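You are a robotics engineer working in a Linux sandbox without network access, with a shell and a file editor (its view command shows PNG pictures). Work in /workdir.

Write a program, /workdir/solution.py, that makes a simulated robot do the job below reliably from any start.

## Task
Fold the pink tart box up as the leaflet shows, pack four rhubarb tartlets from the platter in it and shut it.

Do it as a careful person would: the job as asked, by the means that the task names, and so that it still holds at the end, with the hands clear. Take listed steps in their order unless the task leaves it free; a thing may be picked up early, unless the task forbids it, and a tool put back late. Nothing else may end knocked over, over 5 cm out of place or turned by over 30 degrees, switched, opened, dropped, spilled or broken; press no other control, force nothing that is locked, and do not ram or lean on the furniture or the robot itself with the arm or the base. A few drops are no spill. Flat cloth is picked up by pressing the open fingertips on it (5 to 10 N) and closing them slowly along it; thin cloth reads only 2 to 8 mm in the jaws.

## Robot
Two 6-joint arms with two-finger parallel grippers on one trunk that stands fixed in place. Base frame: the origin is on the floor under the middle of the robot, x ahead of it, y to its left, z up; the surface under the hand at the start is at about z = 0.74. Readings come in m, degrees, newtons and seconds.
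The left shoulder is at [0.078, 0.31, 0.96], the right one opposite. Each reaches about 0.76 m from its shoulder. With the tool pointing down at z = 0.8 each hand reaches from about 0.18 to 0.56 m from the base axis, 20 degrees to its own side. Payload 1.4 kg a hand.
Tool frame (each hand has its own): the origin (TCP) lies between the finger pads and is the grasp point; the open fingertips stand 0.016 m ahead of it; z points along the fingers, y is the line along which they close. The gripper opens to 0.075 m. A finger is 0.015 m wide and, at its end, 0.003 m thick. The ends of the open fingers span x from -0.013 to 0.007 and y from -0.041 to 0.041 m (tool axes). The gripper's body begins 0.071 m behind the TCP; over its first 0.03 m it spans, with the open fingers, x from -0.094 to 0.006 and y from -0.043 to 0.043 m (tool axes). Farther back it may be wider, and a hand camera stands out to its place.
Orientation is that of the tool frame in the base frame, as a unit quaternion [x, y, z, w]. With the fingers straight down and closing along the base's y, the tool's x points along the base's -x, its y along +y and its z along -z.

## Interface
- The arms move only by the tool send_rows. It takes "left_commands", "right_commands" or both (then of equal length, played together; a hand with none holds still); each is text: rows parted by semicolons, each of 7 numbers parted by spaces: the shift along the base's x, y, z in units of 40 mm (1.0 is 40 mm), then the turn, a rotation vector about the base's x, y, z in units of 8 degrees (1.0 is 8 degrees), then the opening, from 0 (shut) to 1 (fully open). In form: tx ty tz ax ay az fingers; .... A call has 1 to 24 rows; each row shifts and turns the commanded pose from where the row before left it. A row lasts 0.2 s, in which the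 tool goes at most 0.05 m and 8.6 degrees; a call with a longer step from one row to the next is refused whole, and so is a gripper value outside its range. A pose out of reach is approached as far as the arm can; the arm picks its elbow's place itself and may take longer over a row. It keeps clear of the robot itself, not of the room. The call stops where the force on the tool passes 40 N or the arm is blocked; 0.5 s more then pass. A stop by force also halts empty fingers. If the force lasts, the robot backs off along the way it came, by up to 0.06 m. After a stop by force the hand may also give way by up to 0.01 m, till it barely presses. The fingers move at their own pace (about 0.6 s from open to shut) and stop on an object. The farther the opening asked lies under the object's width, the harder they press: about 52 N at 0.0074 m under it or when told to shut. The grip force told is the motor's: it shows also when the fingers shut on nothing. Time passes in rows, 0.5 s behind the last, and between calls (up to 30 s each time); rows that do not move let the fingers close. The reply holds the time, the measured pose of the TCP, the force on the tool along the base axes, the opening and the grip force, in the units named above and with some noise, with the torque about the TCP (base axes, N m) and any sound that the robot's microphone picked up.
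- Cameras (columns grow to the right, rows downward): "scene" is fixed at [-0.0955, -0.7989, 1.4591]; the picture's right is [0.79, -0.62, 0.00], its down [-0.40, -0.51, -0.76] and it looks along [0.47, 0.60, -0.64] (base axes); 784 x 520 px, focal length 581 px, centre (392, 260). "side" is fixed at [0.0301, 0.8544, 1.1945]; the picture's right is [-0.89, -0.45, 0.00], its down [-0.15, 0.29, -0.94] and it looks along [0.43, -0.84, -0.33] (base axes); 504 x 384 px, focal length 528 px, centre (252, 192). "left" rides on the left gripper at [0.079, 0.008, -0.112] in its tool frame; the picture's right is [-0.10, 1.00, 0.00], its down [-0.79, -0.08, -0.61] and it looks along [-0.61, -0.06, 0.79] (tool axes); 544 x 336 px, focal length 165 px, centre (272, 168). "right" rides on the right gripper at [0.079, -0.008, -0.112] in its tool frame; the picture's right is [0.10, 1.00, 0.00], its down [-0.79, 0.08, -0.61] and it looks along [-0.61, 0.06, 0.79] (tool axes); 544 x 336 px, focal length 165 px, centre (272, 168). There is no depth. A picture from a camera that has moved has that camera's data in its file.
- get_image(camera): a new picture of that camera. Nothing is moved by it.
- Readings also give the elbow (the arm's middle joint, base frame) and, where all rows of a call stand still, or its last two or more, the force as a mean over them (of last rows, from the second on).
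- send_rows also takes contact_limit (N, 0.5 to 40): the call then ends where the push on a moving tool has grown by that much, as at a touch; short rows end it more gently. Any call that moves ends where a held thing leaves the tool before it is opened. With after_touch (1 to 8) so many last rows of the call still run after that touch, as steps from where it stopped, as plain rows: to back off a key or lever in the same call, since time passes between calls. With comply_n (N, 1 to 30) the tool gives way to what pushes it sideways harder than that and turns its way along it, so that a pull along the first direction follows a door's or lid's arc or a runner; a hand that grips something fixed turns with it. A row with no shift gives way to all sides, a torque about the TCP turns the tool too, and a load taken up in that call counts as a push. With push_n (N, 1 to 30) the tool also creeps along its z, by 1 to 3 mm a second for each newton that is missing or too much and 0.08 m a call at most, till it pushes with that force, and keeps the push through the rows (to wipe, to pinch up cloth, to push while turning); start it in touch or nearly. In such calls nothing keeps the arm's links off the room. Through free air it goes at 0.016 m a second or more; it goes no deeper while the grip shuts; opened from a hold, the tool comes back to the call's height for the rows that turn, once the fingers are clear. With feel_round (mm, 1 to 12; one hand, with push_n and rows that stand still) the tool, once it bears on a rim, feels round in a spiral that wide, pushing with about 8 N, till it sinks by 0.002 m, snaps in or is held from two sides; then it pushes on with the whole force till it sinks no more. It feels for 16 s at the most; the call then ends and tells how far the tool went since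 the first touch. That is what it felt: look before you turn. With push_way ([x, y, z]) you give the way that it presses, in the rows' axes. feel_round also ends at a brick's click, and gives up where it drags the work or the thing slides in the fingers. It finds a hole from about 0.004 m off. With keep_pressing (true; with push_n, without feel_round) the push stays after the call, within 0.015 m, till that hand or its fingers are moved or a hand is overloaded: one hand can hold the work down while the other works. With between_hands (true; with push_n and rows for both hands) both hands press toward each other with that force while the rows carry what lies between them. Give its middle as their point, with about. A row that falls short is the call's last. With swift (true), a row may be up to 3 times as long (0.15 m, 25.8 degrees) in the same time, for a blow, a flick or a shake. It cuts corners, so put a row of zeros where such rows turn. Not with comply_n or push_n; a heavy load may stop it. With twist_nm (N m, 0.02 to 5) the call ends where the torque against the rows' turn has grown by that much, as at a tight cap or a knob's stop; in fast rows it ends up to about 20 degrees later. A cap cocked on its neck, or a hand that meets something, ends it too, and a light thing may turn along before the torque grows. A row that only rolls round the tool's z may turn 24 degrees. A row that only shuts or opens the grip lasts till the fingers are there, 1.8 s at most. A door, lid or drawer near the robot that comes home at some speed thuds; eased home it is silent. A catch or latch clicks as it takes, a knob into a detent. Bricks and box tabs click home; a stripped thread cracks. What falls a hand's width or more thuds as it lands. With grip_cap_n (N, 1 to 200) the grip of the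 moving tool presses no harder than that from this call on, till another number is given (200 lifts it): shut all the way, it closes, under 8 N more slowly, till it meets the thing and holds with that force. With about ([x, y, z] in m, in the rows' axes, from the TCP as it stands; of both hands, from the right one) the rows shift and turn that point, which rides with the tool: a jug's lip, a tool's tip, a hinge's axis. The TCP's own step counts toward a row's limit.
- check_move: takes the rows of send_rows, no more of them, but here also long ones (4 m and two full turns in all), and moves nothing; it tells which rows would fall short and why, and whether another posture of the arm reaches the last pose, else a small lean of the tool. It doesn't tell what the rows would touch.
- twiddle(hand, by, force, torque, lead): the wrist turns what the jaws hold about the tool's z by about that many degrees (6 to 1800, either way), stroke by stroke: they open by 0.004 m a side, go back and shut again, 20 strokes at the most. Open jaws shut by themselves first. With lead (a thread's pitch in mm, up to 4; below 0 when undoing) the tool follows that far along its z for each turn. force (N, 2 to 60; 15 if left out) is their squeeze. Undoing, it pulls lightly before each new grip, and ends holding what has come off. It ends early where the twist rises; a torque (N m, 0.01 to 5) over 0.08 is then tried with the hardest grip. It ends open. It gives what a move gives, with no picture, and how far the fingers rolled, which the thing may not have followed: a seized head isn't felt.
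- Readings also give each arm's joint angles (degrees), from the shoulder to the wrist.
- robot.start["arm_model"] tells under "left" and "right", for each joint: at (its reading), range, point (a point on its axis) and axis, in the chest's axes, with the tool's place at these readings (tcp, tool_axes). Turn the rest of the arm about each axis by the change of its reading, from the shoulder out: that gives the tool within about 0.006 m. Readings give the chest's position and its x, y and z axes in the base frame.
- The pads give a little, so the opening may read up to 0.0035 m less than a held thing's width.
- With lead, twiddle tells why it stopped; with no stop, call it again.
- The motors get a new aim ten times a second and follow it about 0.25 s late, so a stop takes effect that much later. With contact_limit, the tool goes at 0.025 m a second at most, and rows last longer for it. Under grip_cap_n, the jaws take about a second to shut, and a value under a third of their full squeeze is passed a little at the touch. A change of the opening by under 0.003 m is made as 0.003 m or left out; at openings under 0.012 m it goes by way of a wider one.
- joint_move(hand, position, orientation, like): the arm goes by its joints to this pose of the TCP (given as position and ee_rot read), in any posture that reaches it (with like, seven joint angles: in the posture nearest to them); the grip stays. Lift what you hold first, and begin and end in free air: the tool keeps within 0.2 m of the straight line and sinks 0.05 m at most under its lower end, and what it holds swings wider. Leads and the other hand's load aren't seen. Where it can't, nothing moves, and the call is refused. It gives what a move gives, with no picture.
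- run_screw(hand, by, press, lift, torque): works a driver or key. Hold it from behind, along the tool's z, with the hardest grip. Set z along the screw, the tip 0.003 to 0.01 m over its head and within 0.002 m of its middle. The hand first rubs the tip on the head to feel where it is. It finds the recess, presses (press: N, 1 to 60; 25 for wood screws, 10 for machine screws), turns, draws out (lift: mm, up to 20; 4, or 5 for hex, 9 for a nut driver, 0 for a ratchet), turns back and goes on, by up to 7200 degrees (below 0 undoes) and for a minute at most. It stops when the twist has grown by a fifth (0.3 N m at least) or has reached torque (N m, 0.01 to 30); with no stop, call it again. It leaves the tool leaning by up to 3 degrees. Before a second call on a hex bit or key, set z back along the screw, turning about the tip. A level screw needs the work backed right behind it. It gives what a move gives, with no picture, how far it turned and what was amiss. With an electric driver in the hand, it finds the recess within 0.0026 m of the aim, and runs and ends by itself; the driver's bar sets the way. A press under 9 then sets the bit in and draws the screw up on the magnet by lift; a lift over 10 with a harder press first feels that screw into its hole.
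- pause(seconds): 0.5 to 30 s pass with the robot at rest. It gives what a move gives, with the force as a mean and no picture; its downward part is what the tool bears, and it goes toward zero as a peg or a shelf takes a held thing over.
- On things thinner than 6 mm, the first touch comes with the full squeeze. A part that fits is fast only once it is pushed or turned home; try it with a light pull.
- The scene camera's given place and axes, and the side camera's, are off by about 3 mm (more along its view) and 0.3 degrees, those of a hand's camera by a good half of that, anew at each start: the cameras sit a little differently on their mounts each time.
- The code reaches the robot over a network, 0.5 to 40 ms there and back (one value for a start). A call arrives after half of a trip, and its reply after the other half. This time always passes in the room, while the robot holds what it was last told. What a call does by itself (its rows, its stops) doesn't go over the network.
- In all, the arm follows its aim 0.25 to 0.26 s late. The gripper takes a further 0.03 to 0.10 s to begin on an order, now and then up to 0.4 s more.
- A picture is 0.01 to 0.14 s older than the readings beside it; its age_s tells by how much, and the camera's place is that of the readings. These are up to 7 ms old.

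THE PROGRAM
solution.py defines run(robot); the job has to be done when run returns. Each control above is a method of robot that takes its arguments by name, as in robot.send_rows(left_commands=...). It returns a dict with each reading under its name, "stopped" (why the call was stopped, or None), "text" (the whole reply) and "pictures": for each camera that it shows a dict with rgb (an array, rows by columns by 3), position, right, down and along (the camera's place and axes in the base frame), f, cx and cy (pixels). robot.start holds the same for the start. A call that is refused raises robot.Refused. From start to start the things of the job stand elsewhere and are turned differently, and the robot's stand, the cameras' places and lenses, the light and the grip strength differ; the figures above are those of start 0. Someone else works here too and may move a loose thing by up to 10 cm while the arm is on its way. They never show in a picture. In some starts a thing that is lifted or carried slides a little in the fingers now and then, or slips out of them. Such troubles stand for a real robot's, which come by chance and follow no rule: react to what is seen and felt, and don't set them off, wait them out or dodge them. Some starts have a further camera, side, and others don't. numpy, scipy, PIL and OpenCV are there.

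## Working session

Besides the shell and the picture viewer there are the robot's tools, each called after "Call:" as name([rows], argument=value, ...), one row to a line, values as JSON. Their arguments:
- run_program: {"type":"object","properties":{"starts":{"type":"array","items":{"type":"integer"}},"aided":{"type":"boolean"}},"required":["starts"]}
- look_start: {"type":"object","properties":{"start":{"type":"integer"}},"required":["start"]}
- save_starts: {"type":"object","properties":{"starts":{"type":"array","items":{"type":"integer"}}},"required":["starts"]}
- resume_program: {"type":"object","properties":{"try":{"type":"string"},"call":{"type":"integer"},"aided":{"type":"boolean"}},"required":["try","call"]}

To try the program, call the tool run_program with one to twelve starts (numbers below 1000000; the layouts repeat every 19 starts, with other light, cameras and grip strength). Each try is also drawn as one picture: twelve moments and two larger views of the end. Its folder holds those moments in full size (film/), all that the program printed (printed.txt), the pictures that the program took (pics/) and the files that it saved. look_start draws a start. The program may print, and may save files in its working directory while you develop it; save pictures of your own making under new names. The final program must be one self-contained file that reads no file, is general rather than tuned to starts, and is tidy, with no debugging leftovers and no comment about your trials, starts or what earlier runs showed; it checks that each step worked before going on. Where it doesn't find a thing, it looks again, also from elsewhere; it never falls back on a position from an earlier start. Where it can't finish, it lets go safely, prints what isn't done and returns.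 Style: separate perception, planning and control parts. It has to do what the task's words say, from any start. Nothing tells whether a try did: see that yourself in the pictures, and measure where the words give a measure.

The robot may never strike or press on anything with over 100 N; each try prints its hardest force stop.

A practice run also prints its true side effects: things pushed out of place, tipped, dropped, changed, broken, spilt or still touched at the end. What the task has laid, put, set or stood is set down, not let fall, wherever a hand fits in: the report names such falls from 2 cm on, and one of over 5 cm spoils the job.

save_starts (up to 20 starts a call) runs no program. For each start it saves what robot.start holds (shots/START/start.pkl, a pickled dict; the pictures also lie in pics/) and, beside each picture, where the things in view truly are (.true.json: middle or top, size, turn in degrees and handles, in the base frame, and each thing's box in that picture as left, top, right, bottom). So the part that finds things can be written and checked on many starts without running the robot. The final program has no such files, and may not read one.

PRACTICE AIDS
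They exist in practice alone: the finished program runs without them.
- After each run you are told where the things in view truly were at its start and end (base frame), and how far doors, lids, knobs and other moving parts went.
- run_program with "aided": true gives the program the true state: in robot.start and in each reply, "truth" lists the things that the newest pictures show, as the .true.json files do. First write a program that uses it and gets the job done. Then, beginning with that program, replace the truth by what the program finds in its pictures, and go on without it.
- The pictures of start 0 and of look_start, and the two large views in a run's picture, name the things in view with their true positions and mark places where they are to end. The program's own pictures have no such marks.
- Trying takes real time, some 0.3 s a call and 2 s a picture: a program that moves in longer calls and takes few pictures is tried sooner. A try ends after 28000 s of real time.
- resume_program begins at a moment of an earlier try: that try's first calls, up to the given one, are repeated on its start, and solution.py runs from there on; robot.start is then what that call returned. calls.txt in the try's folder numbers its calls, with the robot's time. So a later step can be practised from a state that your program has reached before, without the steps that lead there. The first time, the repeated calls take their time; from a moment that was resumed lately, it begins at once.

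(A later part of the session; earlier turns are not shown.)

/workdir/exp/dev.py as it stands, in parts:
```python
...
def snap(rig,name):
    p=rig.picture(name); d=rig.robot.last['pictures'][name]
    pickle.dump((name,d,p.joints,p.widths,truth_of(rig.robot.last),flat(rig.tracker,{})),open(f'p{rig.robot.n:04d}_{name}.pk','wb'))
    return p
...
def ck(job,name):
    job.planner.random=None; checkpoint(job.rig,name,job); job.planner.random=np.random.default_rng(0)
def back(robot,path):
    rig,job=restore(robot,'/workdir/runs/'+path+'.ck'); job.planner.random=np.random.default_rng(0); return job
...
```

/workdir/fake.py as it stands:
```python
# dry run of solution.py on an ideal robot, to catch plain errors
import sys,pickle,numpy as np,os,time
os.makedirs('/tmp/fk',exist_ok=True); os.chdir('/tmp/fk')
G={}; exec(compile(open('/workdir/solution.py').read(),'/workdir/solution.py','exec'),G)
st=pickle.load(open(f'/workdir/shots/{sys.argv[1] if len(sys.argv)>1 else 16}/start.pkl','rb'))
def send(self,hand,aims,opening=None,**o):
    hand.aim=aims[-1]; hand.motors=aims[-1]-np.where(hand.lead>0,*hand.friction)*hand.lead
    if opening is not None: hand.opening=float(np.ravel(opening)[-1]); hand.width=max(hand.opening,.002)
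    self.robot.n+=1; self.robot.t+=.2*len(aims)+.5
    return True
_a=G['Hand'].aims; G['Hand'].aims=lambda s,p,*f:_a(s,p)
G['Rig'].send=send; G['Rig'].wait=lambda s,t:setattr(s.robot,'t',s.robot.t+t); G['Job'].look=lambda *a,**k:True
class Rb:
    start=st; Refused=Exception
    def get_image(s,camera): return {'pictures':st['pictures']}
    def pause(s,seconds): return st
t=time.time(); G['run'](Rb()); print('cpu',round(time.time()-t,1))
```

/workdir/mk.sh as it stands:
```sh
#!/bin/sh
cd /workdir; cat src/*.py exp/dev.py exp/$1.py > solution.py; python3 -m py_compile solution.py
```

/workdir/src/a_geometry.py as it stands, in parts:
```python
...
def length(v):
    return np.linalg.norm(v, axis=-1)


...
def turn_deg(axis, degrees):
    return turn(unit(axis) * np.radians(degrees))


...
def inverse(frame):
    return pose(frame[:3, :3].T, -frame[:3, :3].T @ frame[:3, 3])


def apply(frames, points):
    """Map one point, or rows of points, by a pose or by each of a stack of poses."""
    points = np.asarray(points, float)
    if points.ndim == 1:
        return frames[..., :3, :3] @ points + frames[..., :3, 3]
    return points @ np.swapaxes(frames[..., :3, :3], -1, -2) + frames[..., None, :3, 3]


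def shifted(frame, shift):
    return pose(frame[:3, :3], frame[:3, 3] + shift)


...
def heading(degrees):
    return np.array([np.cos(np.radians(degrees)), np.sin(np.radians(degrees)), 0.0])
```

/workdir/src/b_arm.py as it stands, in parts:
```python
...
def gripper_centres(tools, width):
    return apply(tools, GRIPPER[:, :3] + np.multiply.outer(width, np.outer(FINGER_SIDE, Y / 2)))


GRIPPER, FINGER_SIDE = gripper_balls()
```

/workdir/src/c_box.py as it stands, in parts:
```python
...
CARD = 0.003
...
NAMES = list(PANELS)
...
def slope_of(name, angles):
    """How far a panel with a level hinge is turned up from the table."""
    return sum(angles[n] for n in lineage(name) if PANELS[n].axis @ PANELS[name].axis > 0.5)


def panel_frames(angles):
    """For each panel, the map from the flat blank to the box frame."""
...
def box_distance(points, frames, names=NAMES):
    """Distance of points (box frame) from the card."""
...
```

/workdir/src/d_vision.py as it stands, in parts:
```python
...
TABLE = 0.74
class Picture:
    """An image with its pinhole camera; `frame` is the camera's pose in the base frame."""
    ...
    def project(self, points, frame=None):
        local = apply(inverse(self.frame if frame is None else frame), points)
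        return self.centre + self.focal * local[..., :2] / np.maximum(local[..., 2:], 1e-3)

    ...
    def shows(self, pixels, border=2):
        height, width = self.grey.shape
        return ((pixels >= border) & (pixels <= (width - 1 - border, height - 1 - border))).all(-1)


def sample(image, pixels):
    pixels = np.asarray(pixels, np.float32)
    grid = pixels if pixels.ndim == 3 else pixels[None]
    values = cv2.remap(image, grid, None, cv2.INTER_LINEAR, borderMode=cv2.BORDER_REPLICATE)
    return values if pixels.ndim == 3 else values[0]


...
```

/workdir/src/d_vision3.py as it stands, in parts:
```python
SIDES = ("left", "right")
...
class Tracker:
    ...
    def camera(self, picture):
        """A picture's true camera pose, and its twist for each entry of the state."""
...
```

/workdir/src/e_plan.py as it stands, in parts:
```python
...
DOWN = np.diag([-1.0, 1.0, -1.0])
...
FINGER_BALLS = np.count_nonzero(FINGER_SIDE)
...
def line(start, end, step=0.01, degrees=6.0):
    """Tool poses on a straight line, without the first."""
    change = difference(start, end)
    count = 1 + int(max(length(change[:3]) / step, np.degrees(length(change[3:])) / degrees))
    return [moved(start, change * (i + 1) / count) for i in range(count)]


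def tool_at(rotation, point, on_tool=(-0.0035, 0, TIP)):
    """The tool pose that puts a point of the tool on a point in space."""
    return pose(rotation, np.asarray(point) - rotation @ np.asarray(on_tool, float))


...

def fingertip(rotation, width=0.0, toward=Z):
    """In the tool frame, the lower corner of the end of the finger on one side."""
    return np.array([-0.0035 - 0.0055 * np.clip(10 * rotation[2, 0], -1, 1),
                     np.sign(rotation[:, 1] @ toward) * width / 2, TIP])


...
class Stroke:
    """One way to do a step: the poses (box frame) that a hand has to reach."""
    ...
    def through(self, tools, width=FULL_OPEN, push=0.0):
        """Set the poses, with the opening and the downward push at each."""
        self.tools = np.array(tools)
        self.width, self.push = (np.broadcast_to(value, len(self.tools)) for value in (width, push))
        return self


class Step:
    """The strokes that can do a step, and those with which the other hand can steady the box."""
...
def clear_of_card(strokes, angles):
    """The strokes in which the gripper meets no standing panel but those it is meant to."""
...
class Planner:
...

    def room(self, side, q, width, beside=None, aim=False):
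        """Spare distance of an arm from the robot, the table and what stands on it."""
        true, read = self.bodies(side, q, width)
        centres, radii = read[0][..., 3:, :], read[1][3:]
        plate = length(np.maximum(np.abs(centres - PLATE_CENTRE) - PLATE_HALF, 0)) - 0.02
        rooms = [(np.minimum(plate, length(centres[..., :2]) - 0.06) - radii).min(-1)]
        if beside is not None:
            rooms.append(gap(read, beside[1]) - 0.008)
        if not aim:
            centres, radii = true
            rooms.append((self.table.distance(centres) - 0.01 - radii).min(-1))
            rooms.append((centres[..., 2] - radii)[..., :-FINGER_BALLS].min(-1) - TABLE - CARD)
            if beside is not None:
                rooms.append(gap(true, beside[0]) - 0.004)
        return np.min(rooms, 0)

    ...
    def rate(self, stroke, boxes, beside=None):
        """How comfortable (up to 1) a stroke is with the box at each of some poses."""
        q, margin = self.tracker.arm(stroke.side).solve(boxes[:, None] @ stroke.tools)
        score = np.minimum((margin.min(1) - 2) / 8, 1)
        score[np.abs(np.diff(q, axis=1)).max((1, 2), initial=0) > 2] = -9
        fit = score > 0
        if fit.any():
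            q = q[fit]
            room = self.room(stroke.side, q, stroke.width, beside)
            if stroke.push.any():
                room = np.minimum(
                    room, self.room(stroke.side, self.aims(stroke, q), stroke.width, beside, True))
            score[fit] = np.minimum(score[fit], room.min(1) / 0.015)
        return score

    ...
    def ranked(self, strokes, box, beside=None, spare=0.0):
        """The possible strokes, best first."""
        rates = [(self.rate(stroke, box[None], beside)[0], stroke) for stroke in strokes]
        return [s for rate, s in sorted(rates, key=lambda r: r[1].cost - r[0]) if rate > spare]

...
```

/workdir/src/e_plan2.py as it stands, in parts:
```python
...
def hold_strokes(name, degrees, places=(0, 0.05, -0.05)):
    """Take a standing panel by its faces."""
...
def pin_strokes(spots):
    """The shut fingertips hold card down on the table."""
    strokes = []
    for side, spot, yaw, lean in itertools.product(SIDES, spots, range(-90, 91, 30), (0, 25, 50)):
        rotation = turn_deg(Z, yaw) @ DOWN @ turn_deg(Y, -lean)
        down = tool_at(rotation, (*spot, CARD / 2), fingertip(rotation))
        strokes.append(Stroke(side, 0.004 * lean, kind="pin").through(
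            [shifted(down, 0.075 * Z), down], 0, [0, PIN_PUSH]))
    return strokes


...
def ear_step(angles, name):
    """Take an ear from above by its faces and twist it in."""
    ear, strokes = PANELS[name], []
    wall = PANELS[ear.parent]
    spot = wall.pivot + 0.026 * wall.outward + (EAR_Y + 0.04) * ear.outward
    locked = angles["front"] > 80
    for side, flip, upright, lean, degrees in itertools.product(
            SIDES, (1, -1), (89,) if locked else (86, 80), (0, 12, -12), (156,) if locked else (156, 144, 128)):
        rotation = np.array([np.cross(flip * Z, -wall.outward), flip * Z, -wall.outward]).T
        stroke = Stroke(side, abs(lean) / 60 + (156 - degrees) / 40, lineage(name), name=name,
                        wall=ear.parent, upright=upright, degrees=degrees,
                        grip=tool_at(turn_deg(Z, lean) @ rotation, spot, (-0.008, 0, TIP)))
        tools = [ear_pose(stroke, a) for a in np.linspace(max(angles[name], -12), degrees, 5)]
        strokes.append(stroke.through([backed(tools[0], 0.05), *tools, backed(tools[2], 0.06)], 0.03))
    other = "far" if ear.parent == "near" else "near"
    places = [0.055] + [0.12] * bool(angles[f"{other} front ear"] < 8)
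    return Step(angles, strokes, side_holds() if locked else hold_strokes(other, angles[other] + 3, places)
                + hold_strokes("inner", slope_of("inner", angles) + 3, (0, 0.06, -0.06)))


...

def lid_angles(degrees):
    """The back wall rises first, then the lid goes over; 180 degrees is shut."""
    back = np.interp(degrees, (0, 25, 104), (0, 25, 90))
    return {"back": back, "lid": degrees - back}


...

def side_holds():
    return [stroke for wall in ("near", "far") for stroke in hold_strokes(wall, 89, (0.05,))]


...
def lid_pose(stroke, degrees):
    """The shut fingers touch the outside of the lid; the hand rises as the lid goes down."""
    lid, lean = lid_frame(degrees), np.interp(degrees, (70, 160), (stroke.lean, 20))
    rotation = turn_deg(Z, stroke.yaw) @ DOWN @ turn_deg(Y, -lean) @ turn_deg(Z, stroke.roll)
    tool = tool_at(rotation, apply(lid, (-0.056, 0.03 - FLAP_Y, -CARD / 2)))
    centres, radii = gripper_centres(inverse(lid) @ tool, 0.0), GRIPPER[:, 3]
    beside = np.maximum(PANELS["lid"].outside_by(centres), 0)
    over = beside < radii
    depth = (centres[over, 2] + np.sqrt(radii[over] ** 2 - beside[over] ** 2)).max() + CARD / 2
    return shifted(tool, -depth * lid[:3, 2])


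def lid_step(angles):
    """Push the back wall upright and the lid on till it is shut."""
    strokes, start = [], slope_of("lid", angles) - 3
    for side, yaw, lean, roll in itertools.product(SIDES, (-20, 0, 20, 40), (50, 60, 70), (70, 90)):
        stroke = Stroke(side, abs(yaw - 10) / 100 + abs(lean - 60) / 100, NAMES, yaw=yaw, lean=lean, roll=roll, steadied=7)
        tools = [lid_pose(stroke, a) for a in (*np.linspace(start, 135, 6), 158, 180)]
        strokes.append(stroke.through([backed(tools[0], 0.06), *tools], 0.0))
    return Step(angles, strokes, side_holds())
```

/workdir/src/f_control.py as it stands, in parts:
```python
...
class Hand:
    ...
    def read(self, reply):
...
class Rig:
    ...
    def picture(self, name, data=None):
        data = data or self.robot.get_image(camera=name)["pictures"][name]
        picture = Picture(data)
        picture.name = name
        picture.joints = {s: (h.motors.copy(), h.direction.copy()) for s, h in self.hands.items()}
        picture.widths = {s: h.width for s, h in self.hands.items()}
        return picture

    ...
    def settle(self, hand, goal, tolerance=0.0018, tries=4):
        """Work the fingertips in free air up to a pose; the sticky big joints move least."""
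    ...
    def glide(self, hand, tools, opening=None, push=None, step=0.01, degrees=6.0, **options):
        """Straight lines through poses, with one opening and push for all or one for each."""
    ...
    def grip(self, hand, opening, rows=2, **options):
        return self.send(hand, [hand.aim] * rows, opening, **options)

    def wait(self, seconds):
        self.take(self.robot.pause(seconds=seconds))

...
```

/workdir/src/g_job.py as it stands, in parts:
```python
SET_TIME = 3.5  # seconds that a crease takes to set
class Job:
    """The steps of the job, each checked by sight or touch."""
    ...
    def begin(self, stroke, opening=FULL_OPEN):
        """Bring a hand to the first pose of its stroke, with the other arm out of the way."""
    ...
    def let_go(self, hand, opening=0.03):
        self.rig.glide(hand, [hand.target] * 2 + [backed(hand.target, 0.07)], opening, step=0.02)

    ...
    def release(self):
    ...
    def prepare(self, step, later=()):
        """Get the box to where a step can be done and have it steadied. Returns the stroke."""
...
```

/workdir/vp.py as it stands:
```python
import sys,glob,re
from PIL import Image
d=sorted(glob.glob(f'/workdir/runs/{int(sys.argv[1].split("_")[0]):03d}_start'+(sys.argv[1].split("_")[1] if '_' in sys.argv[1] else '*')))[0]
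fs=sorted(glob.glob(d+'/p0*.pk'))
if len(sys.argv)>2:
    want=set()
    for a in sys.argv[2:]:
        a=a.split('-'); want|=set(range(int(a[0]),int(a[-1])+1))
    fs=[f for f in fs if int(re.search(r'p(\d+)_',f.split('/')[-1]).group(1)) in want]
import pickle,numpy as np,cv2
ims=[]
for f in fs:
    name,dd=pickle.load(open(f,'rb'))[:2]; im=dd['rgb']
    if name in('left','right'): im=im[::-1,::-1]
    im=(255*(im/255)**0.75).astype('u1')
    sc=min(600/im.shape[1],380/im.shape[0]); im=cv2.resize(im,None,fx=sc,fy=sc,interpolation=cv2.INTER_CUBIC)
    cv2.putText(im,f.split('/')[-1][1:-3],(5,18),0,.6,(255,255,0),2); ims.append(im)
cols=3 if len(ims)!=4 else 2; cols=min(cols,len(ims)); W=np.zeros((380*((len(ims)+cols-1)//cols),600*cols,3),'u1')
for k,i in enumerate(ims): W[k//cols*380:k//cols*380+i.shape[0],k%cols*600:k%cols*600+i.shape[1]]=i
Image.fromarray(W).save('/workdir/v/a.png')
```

Call:
resume_program(try="runs/076_start16", call=404, aided=true)

```text
start 16: the program ran to its end; ended at 770 s after 28 calls; force stops 0; side effects: none; picture: runs/078_start16/film.png
truly, at the start (base frame, m): pink tart box middle [0.365, -0.046, 0.741], turned -169.0 degrees; rhubarb tartlet middle [0.386, 0.232, 0.76], turned -79.0 degrees; pink tart box inside top [0.365, -0.047, 0.743], turned -169.0 degrees; rhubarb tartlet middle [0.37, 0.319, 0.76], turned -42.0 degrees; rhubarb tartlet middle [0.294, 0.215, 0.76], turned -5.0 degrees; rhubarb tartlet middle [0.278, 0.302, 0.76], turned 32.0 degrees; pink tart box right front ear middle [0.233, 0.049, 0.741], turned to -0.0 degrees (shut 90.0, open 0.0); pink tart box front wall middle [0.343, 0.069, 0.741], turned to -0.0 degrees (shut 90.0, open 0.0); pink tart box wall top middle [0.338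, 0.097, 0.741], turned to -0.0 degrees (shut 90.0, open 0.0); pink tart box inner wall middle [0.333, 0.124, 0.741], turned to 0.0 degrees (shut 90.0, open 0.0); pink tart box right side middle [0.255, -0.066, 0.741], turned to 0.0 degrees (shut 90.0, open 0.0); platter middle [0.332, 0.267, 0.744], turned 101.0 degrees; pink tart box left front ear middle [0.453, 0.09, 0.741], turned to -0.0 degrees (shut 90.0, open 0.0); pink tart box left side middle [0.474, -0.025, 0.741], turned to 0.0 degrees (shut 90.0, open 0.0); pink tart box right back ear middle [0.276, -0.18, 0.741], turned to 0.0 degrees (shut 90.0, open 0.0); pink tart box back wall middle [0.386, -0.161, 0.741], turned to -0.0 degrees (shut 90.0, open 0.0)
truly, at the end (base frame, m): pink tart box middle [0.494, 0.109, 0.741], turned 151.0 degrees; rhubarb tartlet middle [0.39, 0.244, 0.76], turned -76.0 degrees; pink tart box inside top [0.493, 0.108, 0.743], turned 151.0 degrees; rhubarb tartlet middle [0.369, 0.329, 0.76], turned -39.0 degrees; rhubarb tartlet middle [0.299, 0.221, 0.76], turned -2.0 degrees; rhubarb tartlet middle [0.277, 0.307, 0.76], turned 35.0 degrees; pink tart box lid flap middle [0.37, -0.115, 0.886], turned to 101.1 degrees (shut 90.0, open 0.0); pink tart box lid middle [0.395, -0.069, 0.82], turned to 8.0 degrees (shut 90.0, open 0.0); pink tart box right lid wing middle [0.328, -0.021, 0.837], turned to 90.9 degrees (shut 90.0, open 0.0); pink tart box left lid wing middle [0.473, -0.101, 0.837], turned to 84.5 degrees (shut 90.0, open 0.0); pink tart box back wall middle [0.439, 0.01, 0.754], turned to 29.9 degrees (shut 90.0, open 0.0); pink tart box right back ear middle [0.4, 0.061, 0.767], turned to 90.8 degrees (shut 90.0, open 0.0); pink tart box left back ear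 middle [0.502, 0.003, 0.767], turned to 87.4 degrees (shut 90.0, open 0.0); platter middle [0.334, 0.276, 0.744], turned 104.0 degrees; pink tart box right side middle [0.417, 0.151, 0.767], turned to 89.2 degrees (shut 90.0, open 0.0); pink tart box left side middle [0.57, 0.067, 0.767], turned to 89.4 degrees (shut 90.0, open 0.0)
truly, parts that move: pink tart box right front ear turns from 90 (shut) to 0 (open) degrees: -0 at the start, -0 to -0 on the way, -0 at the end; pink tart box front wall turns from 90 (shut) to 0 (open) degrees: -0 at the start, -0 to 89.4 on the way, 89.4 at the end; pink tart box wall top turns from 90 (shut) to 0 (open) degrees: -0 at the start, -0 to 86 on the way, 86 at the end; pink tart box inner wall turns from 90 (shut) to 0 (open) degrees: 0 at the start, 0 to 93.2 on the way, 93.2 at the end; pink tart box right side turns from 90 (shut) to 0 (open) degrees: 0 at the start, 0 to 89.2 on the way, 89.2 at the end; pink tart box left front ear turns from 90 (shut) to 0 (open) degrees: -0 at the start, -0 to -0 on the way, -0 at the end; pink tart box left side turns from 90 (shut) to 0 (open) degrees: 0 at the start, 0 to 90.8 on the way, 89.4 at the end; pink tart box right back ear turns from 90 (shut) to 0 (open) degrees: 0 at the start, 0 to 91.2 on the way, 90.8 at the end
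right 0 60 70
L0.1 409 50 -57,-240,127 t53.9 w0.0 F1,-3,-2 g43 b1,-2,1 lid=3 bk=44
411 80 -55,-154,187 t50.6 w0.0 F0,-2,-2 g43 b1,-2,1 tilt2 F=91 lid=8 bk=70
413 104 -55,-68,193 t41.6 w0.0 F0,-1,-2 g44 b1,-2,1 lid=14 bk=90
415 135 -32,-34,170 t31.2 w0.0 F0,-9,3 g43 b-2,2,-1 lid=28 FW=89
L0.2 CHECKPOINT half call 418 t 752.6
420 150 -18,-161,125 t23.0 w0.0 F-2,-1,0 g43 b0,23,-2 lid=14 FW=84 bk=56 FB=87
422 160 -27,-153,100 t18.2 w0.0 F-2,-2,0 g43 b8,78,-4 lid=11 bk=45
424 170 -29,-146,78 t18.5 w0.0 F0,-2,3 g43 b27,106,-9 flap=102 bk=37
426 180 -32,-144,52 t18.3 w0.0 F-1,0,1 g43 b43,130,-12 lid=8 bk=30
428 press -51,-163,37 t12.8 w0.0 F-1,-1,0 g43 b44,130,-13
432 off -49,-162,113 t12.7 w0.0 F0,0,-2 g44 b44,130,-13
```

```bash
cd /workdir; python3 vp.py 78 411 413 415
```

```text
(no output)
```

View /workdir/v/a.png

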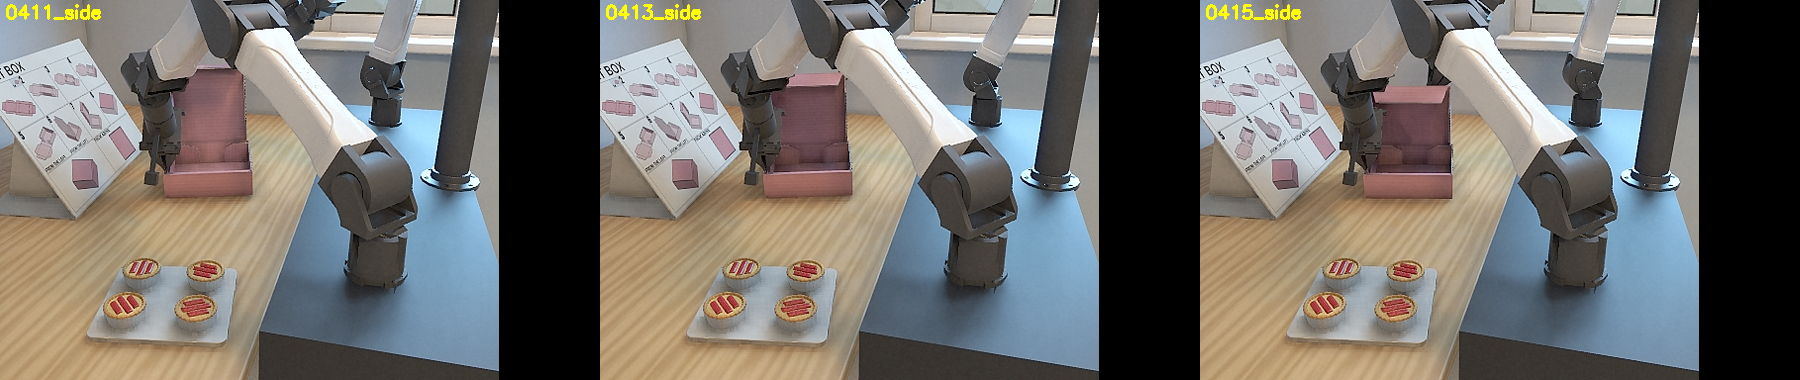

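```bash
cd /workdir
cat lib.py | head -40; python3 - <<'E'
import pickle,json,glob,numpy as np,cv2
from PIL import Image
ims=[]
for s in range(19):
    st=pickle.load(open(f'shots/{s}/start.pkl','rb'))
    for cam in ('left','right','scene'):
        f=glob.glob(f'shots/{s}/pics/*{cam}.true.json')
        if not f: continue
        d=json.load(open(f[0])); d=d if isinstance(d,list) else d['things']
        P=[t for t in d if t['name']=='platter']
        if not P or (cam=='right'): continue
        k=[k for k in P[0] if 'box' in k or 'pix' in k][0]; l,t,r,b=P[0][k]; im=st['pictures'][cam]['rgb']
        c=np.array([(l+r)/2,(t+b)/2]); w=max(r-l,b-t)*.6
        M=np.array([[100/w,0,100-100/w*c[0]],[0,100/w,100-100/w*c[1]]]); o=cv2.warpAffine(im,M,(200,200),flags=cv2.INTER_CUBIC); cv2.putText(o,f'{s}{cam[0]}',(2,14),0,.5,(0,255,255)); ims.append(o)
ims=ims[:32]; ims+=[ims[0]*0]*(-len(ims)%8)
Image.fromarray(np.vstack([np.hstack(ims[i:i+8]) for i in range(0,len(ims),8)])).save('v/a.png')
E
```

```text
import glob,pickle,sys,json
from PIL import Image
for _f in sorted(glob.glob('/workdir/src/*.py')): exec(compile(open(_f).read(),_f,'exec'))
np.set_printoptions(precision=4,suppress=True,linewidth=190)
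def sheet(ims,cols,path='/workdir/v/a.png'):
    h=max(i.shape[0] for i in ims); w=max(i.shape[1] for i in ims)
    W=np.zeros((h*((len(ims)+cols-1)//cols),w*cols,3),np.uint8)
    for k,i in enumerate(ims):
        if i.ndim==2: i=np.dstack([i]*3)
        W[k//cols*h:k//cols*h+i.shape[0],k%cols*w:k%cols*w+i.shape[1]]=np.clip(i,0,255)
    Image.fromarray(W).save(path)
def fitcam(p,cam,angles={},reaches=(24,16,10,6,4,3,2,2)):
    c0=cam.copy()
    for reach in reaches:
        e=Edges(p,cam,angles)
        if len(e.pixels)<5: return cam,None,None,None
        r,ok=e.match(reach); J=e.slopes()[0]
        d=np.zeros(6)
        for it in range(4):
            w=ok/(1+((r-J@d)/(reach/(2 if it==0 else 5)))**2)
            Hh=(J.T*w)@J+np.diag([1/.02**2]*3+[1/.1**2]*3)*reach
            d=np.linalg.solve(Hh,(J.T*w)@r)
        cam=inverse(pose(turn(d[3:]),d[:3]))@cam
    return cam,e,(r-J@d,ok),Hh
def draw(p,cam,angles={},sc=2,col=(0,255,0)):
    im=cv2.resize(p.rgb,None,fx=sc,fy=sc,interpolation=cv2.INTER_CUBIC)
    e=Edges(p,cam,angles)
    for px,o in zip(e.pixels,e.outline): cv2.circle(im,tuple(np.round((px+.5)*sc-.5).astype(int)),1,col if o else (0,0,255),-1)
    return im
def boxpose(x,y,a): return pose(turn(Z*a),[x,y,TABLE+CARD/2])
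exec(open('/workdir/exp/dev.py').read())
def loadpic(f):
    name,d,j,w,truth,tr=pickle.load(open(f,'rb')); p=Picture(d); p.name=name; p.joints=j; p.widths=w; p.truth=truth
    return p,unflat(tr,{})
def toolpose(tr,p,side):
    q,d=p.joints[side]; return tr.tool(side,q,d)[0]
```

View /workdir/v/a.png

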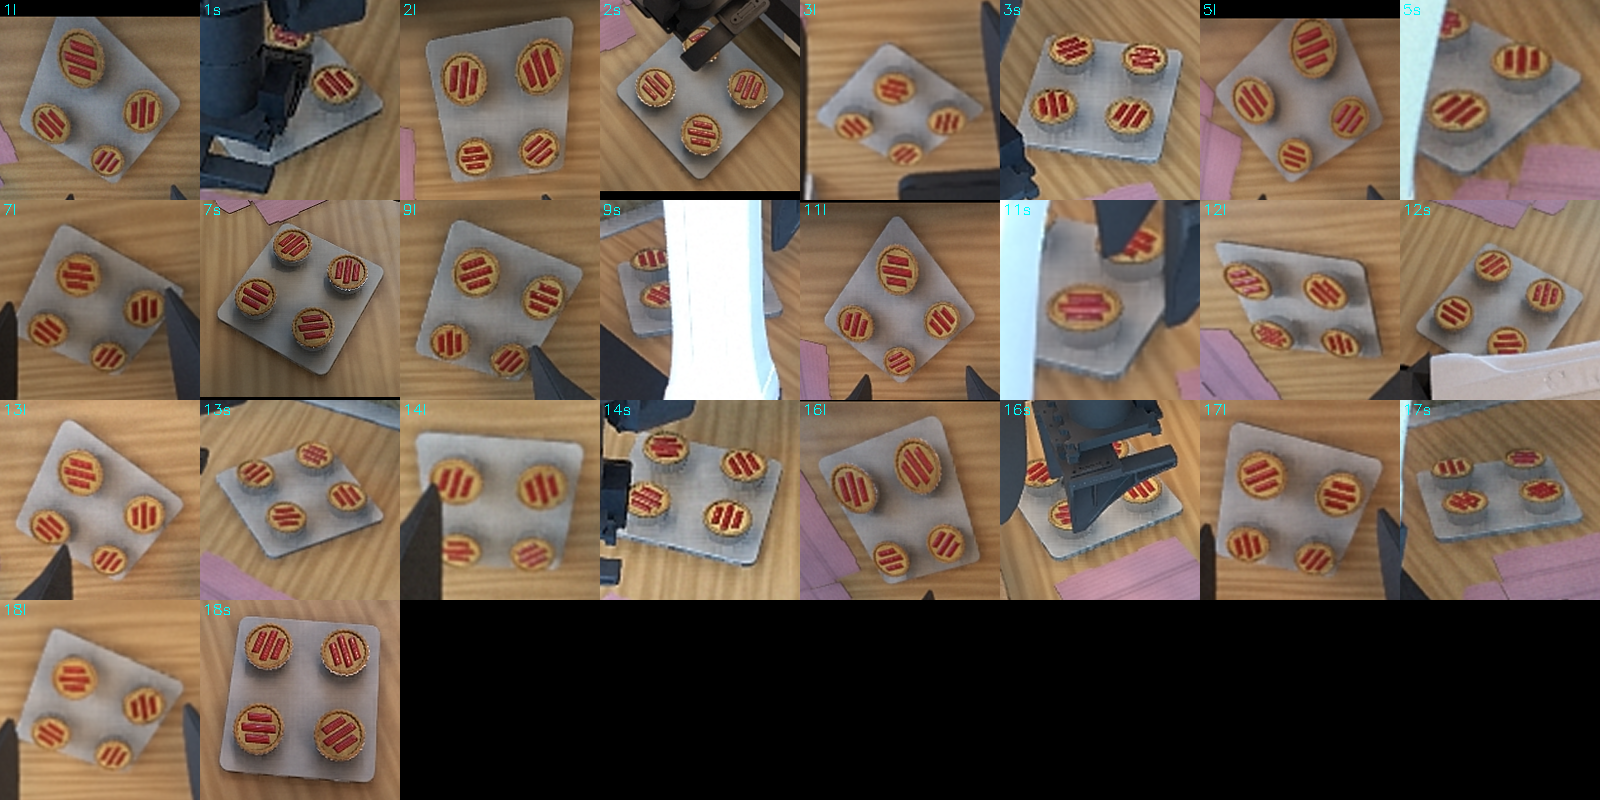

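```bash
cd /workdir; cat > src/d_vision4.py <<'E'
TART_RADIUS, TART_HEIGHT, PLATTER = 0.0275, 0.023, 0.008


class Plan:
    """A grid over a level rectangle, onto which pictures are rectified."""

    def __init__(self, low, high, step):
        self.low, self.step = np.array(low[:2]), step
        axes = [np.arange(a, b, step) for a, b in zip(low[:2], high[:2])]
        self.points = np.stack(np.meshgrid(*axes), -1)

    def pixels(self, picture, frame, height):
        """Where a picture shows each grid point at a height, and whether it does."""
        points = np.dstack([self.points, np.full(self.points.shape[:2], height)])
        pixels = np.clip(picture.project(points, frame), -9, 9999)
        return pixels, picture.shows(pixels)

    def disc(self, radius, hole=-1.0):
        span = np.arange(-int(radius / self.step), int(radius / self.step) + 1) * self.step
        distance = np.hypot(*np.meshgrid(span, span))
        return ((distance <= radius) & (distance > hole)).astype(np.uint8)

    def share(self, mask, radius, hole=-1.0):
        """The share of a disc or ring round each grid point that a mask covers."""
        disc = self.disc(radius, hole)
        return cv2.filter2D(mask.astype(np.float32), -1, disc / disc.sum(), borderType=cv2.BORDER_CONSTANT)


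def find_tartlets(picture, frame, base, low=(0.1, -0.6), high=(0.8, 0.6)):
    """Middles of the bottoms of the tartlets that stand at a height: red sticks in a yellow ring."""
    plan = Plan(low, high, 0.002)
    pixels, shown = plan.pixels(picture, frame, base + TART_HEIGHT)
    red, green, blue = np.moveaxis(sample(picture.rgb, pixels).astype(np.float32) + 8, -1, 0)
    fruit = np.clip((red / green - 1.7) / 0.4, 0, 1) * (red > 1.7 * blue) * (blue > 0.62 * green) * shown
    pastry = (green > 1.25 * blue) & (red > green) & shown
    middle = plan.share(fruit, 0.02)
    score = (middle - 2 * plan.share(fruit, 0.032, 0.024)) * (plan.share(pastry, 0.025, 0.02) > 0.55)
    found = []
    while score.max() > 0.16:
        centre = plan.points.reshape(-1, 2)[score.argmax()]
        distance = length(plan.points - centre)
        weights = fruit * (distance < 0.025)
        found.append([*np.tensordot(weights, plan.points, 2) / weights.sum(), base])
        score[distance < 0.045] = 0
    return np.reshape(found, (-1, 3))


E
cat > t23.py <<'E'
from lib import *
import time
for s in range(20):
    st=pickle.load(open(f'shots/{s}/start.pkl','rb')); T={}
    for f in glob.glob(f'shots/{s}/pics/*.true.json'):
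        d=json.load(open(f)); d=d if isinstance(d,list) else d['things']
        for t in d:
            if 'tartlet' in t['name']: T[tuple(t['centre'])]=1
    T=np.array(list(T)); out=f'{s} n={len(T)}'
    for cam,d in st['pictures'].items():
        p=Picture(d); t=time.time(); F=find_tartlets(p,p.frame,.748); dt=time.time()-t
        out+=f' | {cam}: '+' '.join('%d,%d'%tuple(1e3*(f-T[length(T-f).argmin()])[:2]) if len(T) else '?' for f in F)
    print(out)
print(dt)
E
python3 t23.py
```

```text
0 n=4 | scene: -5,-2 -5,-3 -4,-2 | right: -15,-3 -11,-9 -4,0 -8,5 | left: -18,-6 -14,-5 -18,-5 -14,-5 | side: -3,0 -4,-1 -2,-1 -1,-1
1 n=4 | scene: 0,0 | right: -9,-23 -14,-32 -11,-21 | left: -9,5 -7,2 -13,3 -12,-1 | side: -7,-5
2 n=4 | scene: 0,-3 0,-2 0,-3 | right: 12,12 8,6 13,10 8,10 | left: 4,-7 3,-5 0,-8 2,-8 | side: -6,-7
3 n=4 | scene: 0,0 1,0 1,0 0,-1 | right:  | left: 10,-7 17,-5 | side: -2,2 -2,1 -1,1 -2,2
4 n=4 | scene: -6,1 -5,2 -5,1 | right: 5,-41 7,-30 3,-28 | left: 8,3 6,0 3,2 4,6 | side: 1,-1 2,-1 2,-1 4,1
5 n=4 | scene: -3,-10 -4,-11 | right: -4,8 -4,5 -2,3 -2,6 | left: -1,-1 -1,-2 -1,-1 -2,-3 | side: 3,1 5,1
6 n=4 | scene: -2,-7 -3,-7 | right: -8,-14 | left: 11,-24 10,-24 5,-21 5,-20 | side: -6,2 -6,2 -5,2 -7,1
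7 n=4 | scene: 5,-5 6,-4 5,-3 5,-4 | right: -34,3 -33,7 -28,2 -26,6 | left: 8,-4 5,-1 11,3 14,0 | side: -2,0 -2,0 -1,1
8 n=4 | scene: 4,2 2,3 | right:  | left: -2,34 -2,24 1,26 | side: -1,6 -3,5 -1,4
9 n=4 | scene:  | right: -24,-6 -21,-4 -18,-8 -23,-9 | left: 0,-13 -2,-14 -1,-16 -1,-16 | side: 2,0
10 n=4 | scene: 14,13 15,14 | right: -24,-24 -32,-32 | left: 10,22 11,31 12,27 | side: 0,10 3,12
11 n=4 | scene: -1,-3 | right: 12,26 12,32 6,25 9,20 | left: 1,0 -1,-1 2,-3 0,-6 | side: 
12 n=4 | scene: -2,4 0,2 -1,5 0,5 | right: 1,-5 2,-6 1,-7 1,-4 | left: 16,6 22,7 17,7 | side: 5,5
13 n=4 | scene: -6,-2 -6,-3 -4,-2 | right: 26,7 25,4 21,8 19,4 | left: 0,-1 -1,-2 1,-2 0,-4 | side: -3,3 -4,3 -3,3 -3,3
14 n=4 | scene: -2,-5 -2,-5 -1,-3 -2,-5 | right: 28,28 22,30 17,19 | left: 6,-5 5,-5 6,-6 | side: 1,1 3,0 5,0
15 n=4 | scene: 4,-1 4,-3 4,-2 4,-2 | right: -1,-12 -4,-16 -9,-10 | left: -12,1 -16,4 -10,1 | side: 
16 n=4 | scene: 5,11 | right: -4,-20 -11,-26 -4,-18 | left: 14,18 10,23 8,13 12,11 | side: 0,0 0,1 0,0 1,1
17 n=4 | scene: 3,3 1,3 2,3 1,6 | right: -19,-8 -24,-11 -18,-7 -21,-9 | left: -2,-9 -7,-7 -3,-16 -10,-14 | side: 2,2 2,1 2,2 2,1
18 n=4 | scene: -1,0 -1,0 -2,0 -1,0 | right: 6,-54 6,-41 | left: -14,0 | side: -3,6 -3,6 -3,6 -1,5
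19 n=4 | scene: -2,0 -1,0 -1,0 0,1 | right: -18,-23 -7,-14 -11,-26 -13,-10 | left: -17,-7 -13,-7 -14,-7 -18,-8 | side: 1,-1 -1,0 0,1 1,-1
0.055323123931884766
```

```bash
cd /workdir; python3 - <<'E'
s=open('src/e_plan2.py').read()
s=s.replace('''def side_holds():
    return [stroke for wall in ("near", "far") for stroke in hold_strokes(wall, 89, (0.05,))]
''','''def tray_holds(angles):
    """Grips on the locked walls that leave the lid room to go past upright."""
    strokes = [stroke for wall in ("near", "far") for stroke in hold_strokes(wall, 88, (0.05, 0.075))]
    strokes += [stroke.through([shifted(tool, -0.0035 * Y) for tool in stroke.tools], stroke.width)
                for stroke in hold_strokes("front", 90)]
    return clear_of_card(strokes, {**angles, **lid_angles(LID_HELD + 4)})
''').replace("side_holds()","tray_holds(angles)")
s=s.replace('''def lid_angles(''','''LID_HELD = 116  # degrees of the lid's way up to which the box is steadied


def lid_angles(''').replace("(*np.linspace(start, 135, 6), 158, 180)","(*np.linspace(start, LID_HELD, 6), 140, 160, 180)")
s=s.replace("rotation = turn_deg(Z, yaw) @ DOWN @ turn_deg(Y, -lean)","rotation = leaning(yaw, lean)").replace("turn_deg(Z, stroke.yaw) @ DOWN @ turn_deg(Y, -lean) @","leaning(stroke.yaw, lean) @")
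s=s.rstrip()+'''


# Places of the tartlets on the floor of the box, the back row first.
SPOTS = np.array([(x, y - 0.002, CARD / 2) for y in (-0.035, 0.035) for x in (0.035, -0.035)])
LEANS = (0, 12, 24, 34)
TART_OPENING, CARRY_HEIGHT = 0.065, 0.062


def tart_pose(yaw, lean, spot):
    """The pads are on the rim of a tartlet that stands on a spot."""
    return tool_at(leaning(yaw, lean), spot + 0.021 * Z, (-0.003, 0, 0.005))


def pack_step(angles, spot, grasps):
    """Set a tartlet down in the box; `grasps` are the hands and leans that can pick it up."""
    strokes, frames = [], panel_frames(angles)
    others = SPOTS[length(SPOTS - spot) > 0.03]
    for (side, lean), yaw in itertools.product(grasps, range(-180, 180, 15)):
        down = tart_pose(yaw, lean, spot)
        centres = gripper_centres(down, TART_OPENING)
        room = (np.minimum(box_distance(centres, frames, NAMES[1:]), tart_distance(centres, others)) - GRIPPER[:, 3]).min()
        if room > 0.002:
            stroke = Stroke(side, lean / 100 - 60 * min(room, 0.008), yaw=yaw, lean=lean)
            strokes.append(stroke.through([shifted(down, CARRY_HEIGHT * Z), down], TART_OPENING))
    return Step(angles, strokes)


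def pick_strokes(spot):
    """Take a tartlet that stands on a spot (box frame)."""
    strokes = []
    for side, lean, yaw in itertools.product(SIDES, LEANS, range(-180, 180, 15)):
        down = tart_pose(yaw, lean, spot)
        strokes.append(Stroke(side, kind="pick", yaw=yaw, lean=lean).through(
            [shifted(down, (CARRY_HEIGHT - spot[2]) * Z), down]))
    return strokes


'''
open('src/e_plan2.py','w').write(s)
s=open('src/d_vision4.py').read()
s+='''def tart_distance(points, spots):
    """Distance of points from the nearest of some tartlets."""
    offsets = points[..., None, :] - spots
    beside = np.maximum(length(offsets[..., :2]) - TART_RADIUS, 0)
    return np.hypot(beside, np.maximum(offsets[..., 2] - TART_HEIGHT, 0)).min(-1, initial=1.0)


'''
open('src/d_vision4.py','w').write(s)
s=open('src/e_plan.py').read()
s=s.replace("def room(self, side, q, width, beside=None, aim=False):","def room(self, side, q, width, beside=None, aim=False, picking=False):")
s=s.replace("rooms.append((self.table.distance(centres) - 0.01 - radii).min(-1))","rooms.append((self.table.distance(centres) - 0.01 - radii)[..., :-FINGER_BALLS if picking else None].min(-1))")
s=s.replace("room = self.room(stroke.side, q, stroke.width, beside)","room = self.room(stroke.side, q, stroke.width, beside, picking=stroke.kind == \"pick\")")
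open('src/e_plan.py','w').write(s)
s=open('src/g_job.py').read()
s=s.rstrip()+'''

    def transfer(self, tartlet, spot):
        """The best pair of strokes that takes a tartlet to a spot in the box, or None."""
        planner, box = self.planner, self.tracker.box
        picks = planner.ranked(pick_strokes(apply(inverse(box), tartlet)), box, spare=0.2)
        step = pack_step(self.tracker.angles, spot, {(pick.side, pick.lean) for pick in picks})
        for place in planner.ranked(step.strokes, box, spare=0.1):
            same = [pick for pick in picks if (pick.side, pick.lean) == (place.side, place.lean)]
            for pick in sorted(same, key=lambda pick: abs(pick.yaw - place.yaw))[:6]:
                way = Stroke(pick.side, kind="pick").through(line(pick.tools[0], place.tools[0], 0.05, 15))
                if planner.rate(way, box[None])[0] > 0:
                    return pick, place
        return None

    def see_tartlets(self, name, base, near, span=0.15):
        picture = snap(self.rig, name)
        found = find_tartlets(picture, self.tracker.camera(picture)[0], base, near - span, near + span)
        return found[np.argsort(length(found - near))]

    def pack(self, tartlet, spot):
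        rig = self.rig
        pick, place = self.transfer(tartlet, spot); print(pick.side, pick.lean, pick.yaw, place.yaw, round(place.cost, 2))
        hand = self.begin(pick)
        seen = self.see_tartlets(hand.side, tartlet[2], tartlet); self.tarts('seen', seen)
        shift = seen[0] - tartlet if len(seen) else 0
        above, down = (shifted(tool, shift) for tool in self.tracker.box @ pick.tools)
        rig.glide(hand, [shifted(down, 0.025 * Z), down], step=0.012)
        rig.settle(hand, down, 0.003, 2)
        rig.grip(hand, 0.0, grip_cap_n=4); self.note('gripped', hand)
        rig.glide(hand, above, step=0.015); self.note('lifted', hand)
        rig.glide(hand, self.tracker.box @ place.tools[0], step=0.03)
        self.look(hand.side); self.note('over', hand); self.tarts('held', [apply(hand.pose @ inverse(place.tools[1]), spot)])
        above, down = self.tracker.box @ place.tools
        rig.glide(hand, [above, shifted(down, -0.002 * Z)], step=0.01, rest=1); self.note('down', hand)
        rig.glide(hand, [hand.target] * 2 + [above], TART_OPENING, step=0.015)
        self.tarts('put', self.see_tartlets(hand.side, TABLE + CARD, apply(self.tracker.box, spot))); self.tarts('goal', [apply(self.tracker.box, spot)])


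'''
open('src/g_job.py','w').write(s)
open('exp/dev.py','a').write('''
def _tarts(job,tag,F):
    T=np.array([t['centre'] for t in job.rig.robot.last.get('truth') or [] if 'tartlet' in t['name']]).reshape(-1,3)-(0,0,.012)
    print(tag,len(F),*['%d,%d,%d'%tuple(np.round(1e3*(T[length(T-f).argmin()]-f))) for f in F[:1] if len(T)],end='; ')
Job.tarts=_tarts
''')
E
cat > exp/e29.py <<'E'
def run(robot):
    job=back(robot,'076_start16/back'); A=lambda: job.tracker.angles; rig=job.rig
    job.release()
    s=job.prepare(lid_step(A())); print(s.side,s.yaw,s.lean,s.roll)
    hand=job.begin(s,0.0); job.look(hand.side); box=job.tracker.box
    a=slope_of('lid',A())-3
    for b in (100,116,40):
        rig.glide(hand,[box@lid_pose(s,x) for x in np.linspace(a,b,2+int(abs(b-a)/5))],step=0.02,rest=1); a=b
        snap(rig,'side'); job.note(str(b),hand)
        if b==116: rig.wait(SET_TIME)
    job.let_go(hand,0.0); job.look('right','side'); job.release(); ck(job,'up')
    T=[(0.37,0.319),(0.386,0.232),(0.294,0.215),(0.278,0.302)]
    for t,sp in zip(T,SPOTS):
        job.pack(np.r_[t,.748],sp)
    ck(job,'packed')
E
./mk.sh e29; python3 fake.py | tail -30
```

```text
Traceback (most recent call last):
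  File "/workdir/fake.py", line 17, in <module>
    t=time.time(); G['run'](Rb()); print('cpu',round(time.time()-t,1))
                   ~~~~~~~~^^^^^^
  File "/workdir/solution.py", line 1942, in run
    s=job.prepare(lid_step(A())); print(s.side,s.yaw,s.lean,s.roll)
                  ~~~~~~~~^^^^^
  File "/workdir/solution.py", line 1184, in lid_step
    tools = [lid_pose(stroke, a) for a in (*np.linspace(start, LID_HELD, 6), 140, 160, 180)]
             ~~~~~~~~^^^^^^^^^^^
  File "/workdir/solution.py", line 1170, in lid_pose
    rotation = leaning(stroke.yaw, lean) @ turn_deg(Z, stroke.roll)
               ^^^^^^^
NameError: name 'leaning' is not defined. Did you mean: 'heading'?
```

```bash
cd /workdir; python3 - <<'E'
s=open('src/e_plan.py').read()
s=s.replace('''def fingertip(''','''def leaning(yaw, lean):
    """Rotation of a tool that points `lean` degrees off straight down, toward a heading."""
    return turn_deg(Z, yaw) @ DOWN @ turn_deg(Y, -lean)


def fingertip(''')
open('src/e_plan.py','w').write(s)
E
./mk.sh e29; python3 fake.py | tail -30
```

```text
408 held 2,89,26 t0.1 w2.0 F-2,2,2 g0 b
right 0 60 70
411 100 -56,-78,193 t43.2 w2.0 F2,-1,0 g0 b
413 116 -56,-35,181 t36.7 w2.0 F2,-1,0 g0 b
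415 40 -57,-262,100 t54.6 w2.0 F2,-1,0 g0 b
CHECKPOINT up call 417 t 34.5
left 34 -75 -75 0.22
seen 2; 421 gripped 62,462,19 t-0.1 w2.0 F-2,2,2 g0 b
422 lifted 62,462,75 t-0.0 w2.0 F-2,2,2 g0 b
423 over 36,-42,75 t-0.0 w2.0 F-2,2,2 g0 b
held 1; 424 down 37,-43,11 t-0.0 w2.0 F-2,2,2 g0 b
put 2; goal 1; left 34 -105 -105 0.22
seen 2; 430 gripped 49,388,19 t-0.1 w2.0 F-2,2,2 g0 b
431 lifted 49,388,75 t-0.0 w2.0 F-2,2,2 g0 b
432 over -37,-42,75 t-0.2 w2.0 F-2,2,2 g0 b
held 1; 433 down -37,-43,11 t-0.1 w2.0 F-2,2,2 g0 b
put 2; goal 1; right 34 45 45 -0.14
seen 0; 440 gripped -8,404,18 t-0.0 w2.0 F2,-1,0 g0 b
441 lifted -8,404,75 t-0.0 w2.0 F2,-1,0 g0 b
442 over 40,36,75 t0.1 w2.0 F2,-1,0 g0 b
held 1; 443 down 41,36,11 t-0.0 w2.0 F2,-1,0 g0 b
put 1; goal 1; left 34 -105 -105 0.22
seen 2; 449 gripped -37,485,19 t-0.0 w2.0 F-2,2,2 g0 b
450 lifted -38,484,75 t-0.0 w2.0 F-2,2,2 g0 b
451 over -37,28,75 t-0.2 w2.0 F-2,2,2 g0 b
held 1; 452 down -37,27,11 t-0.1 w2.0 F-2,2,2 g0 b
put 2; goal 1; CHECKPOINT packed call 454 t 114.2
cpu 1.8
```

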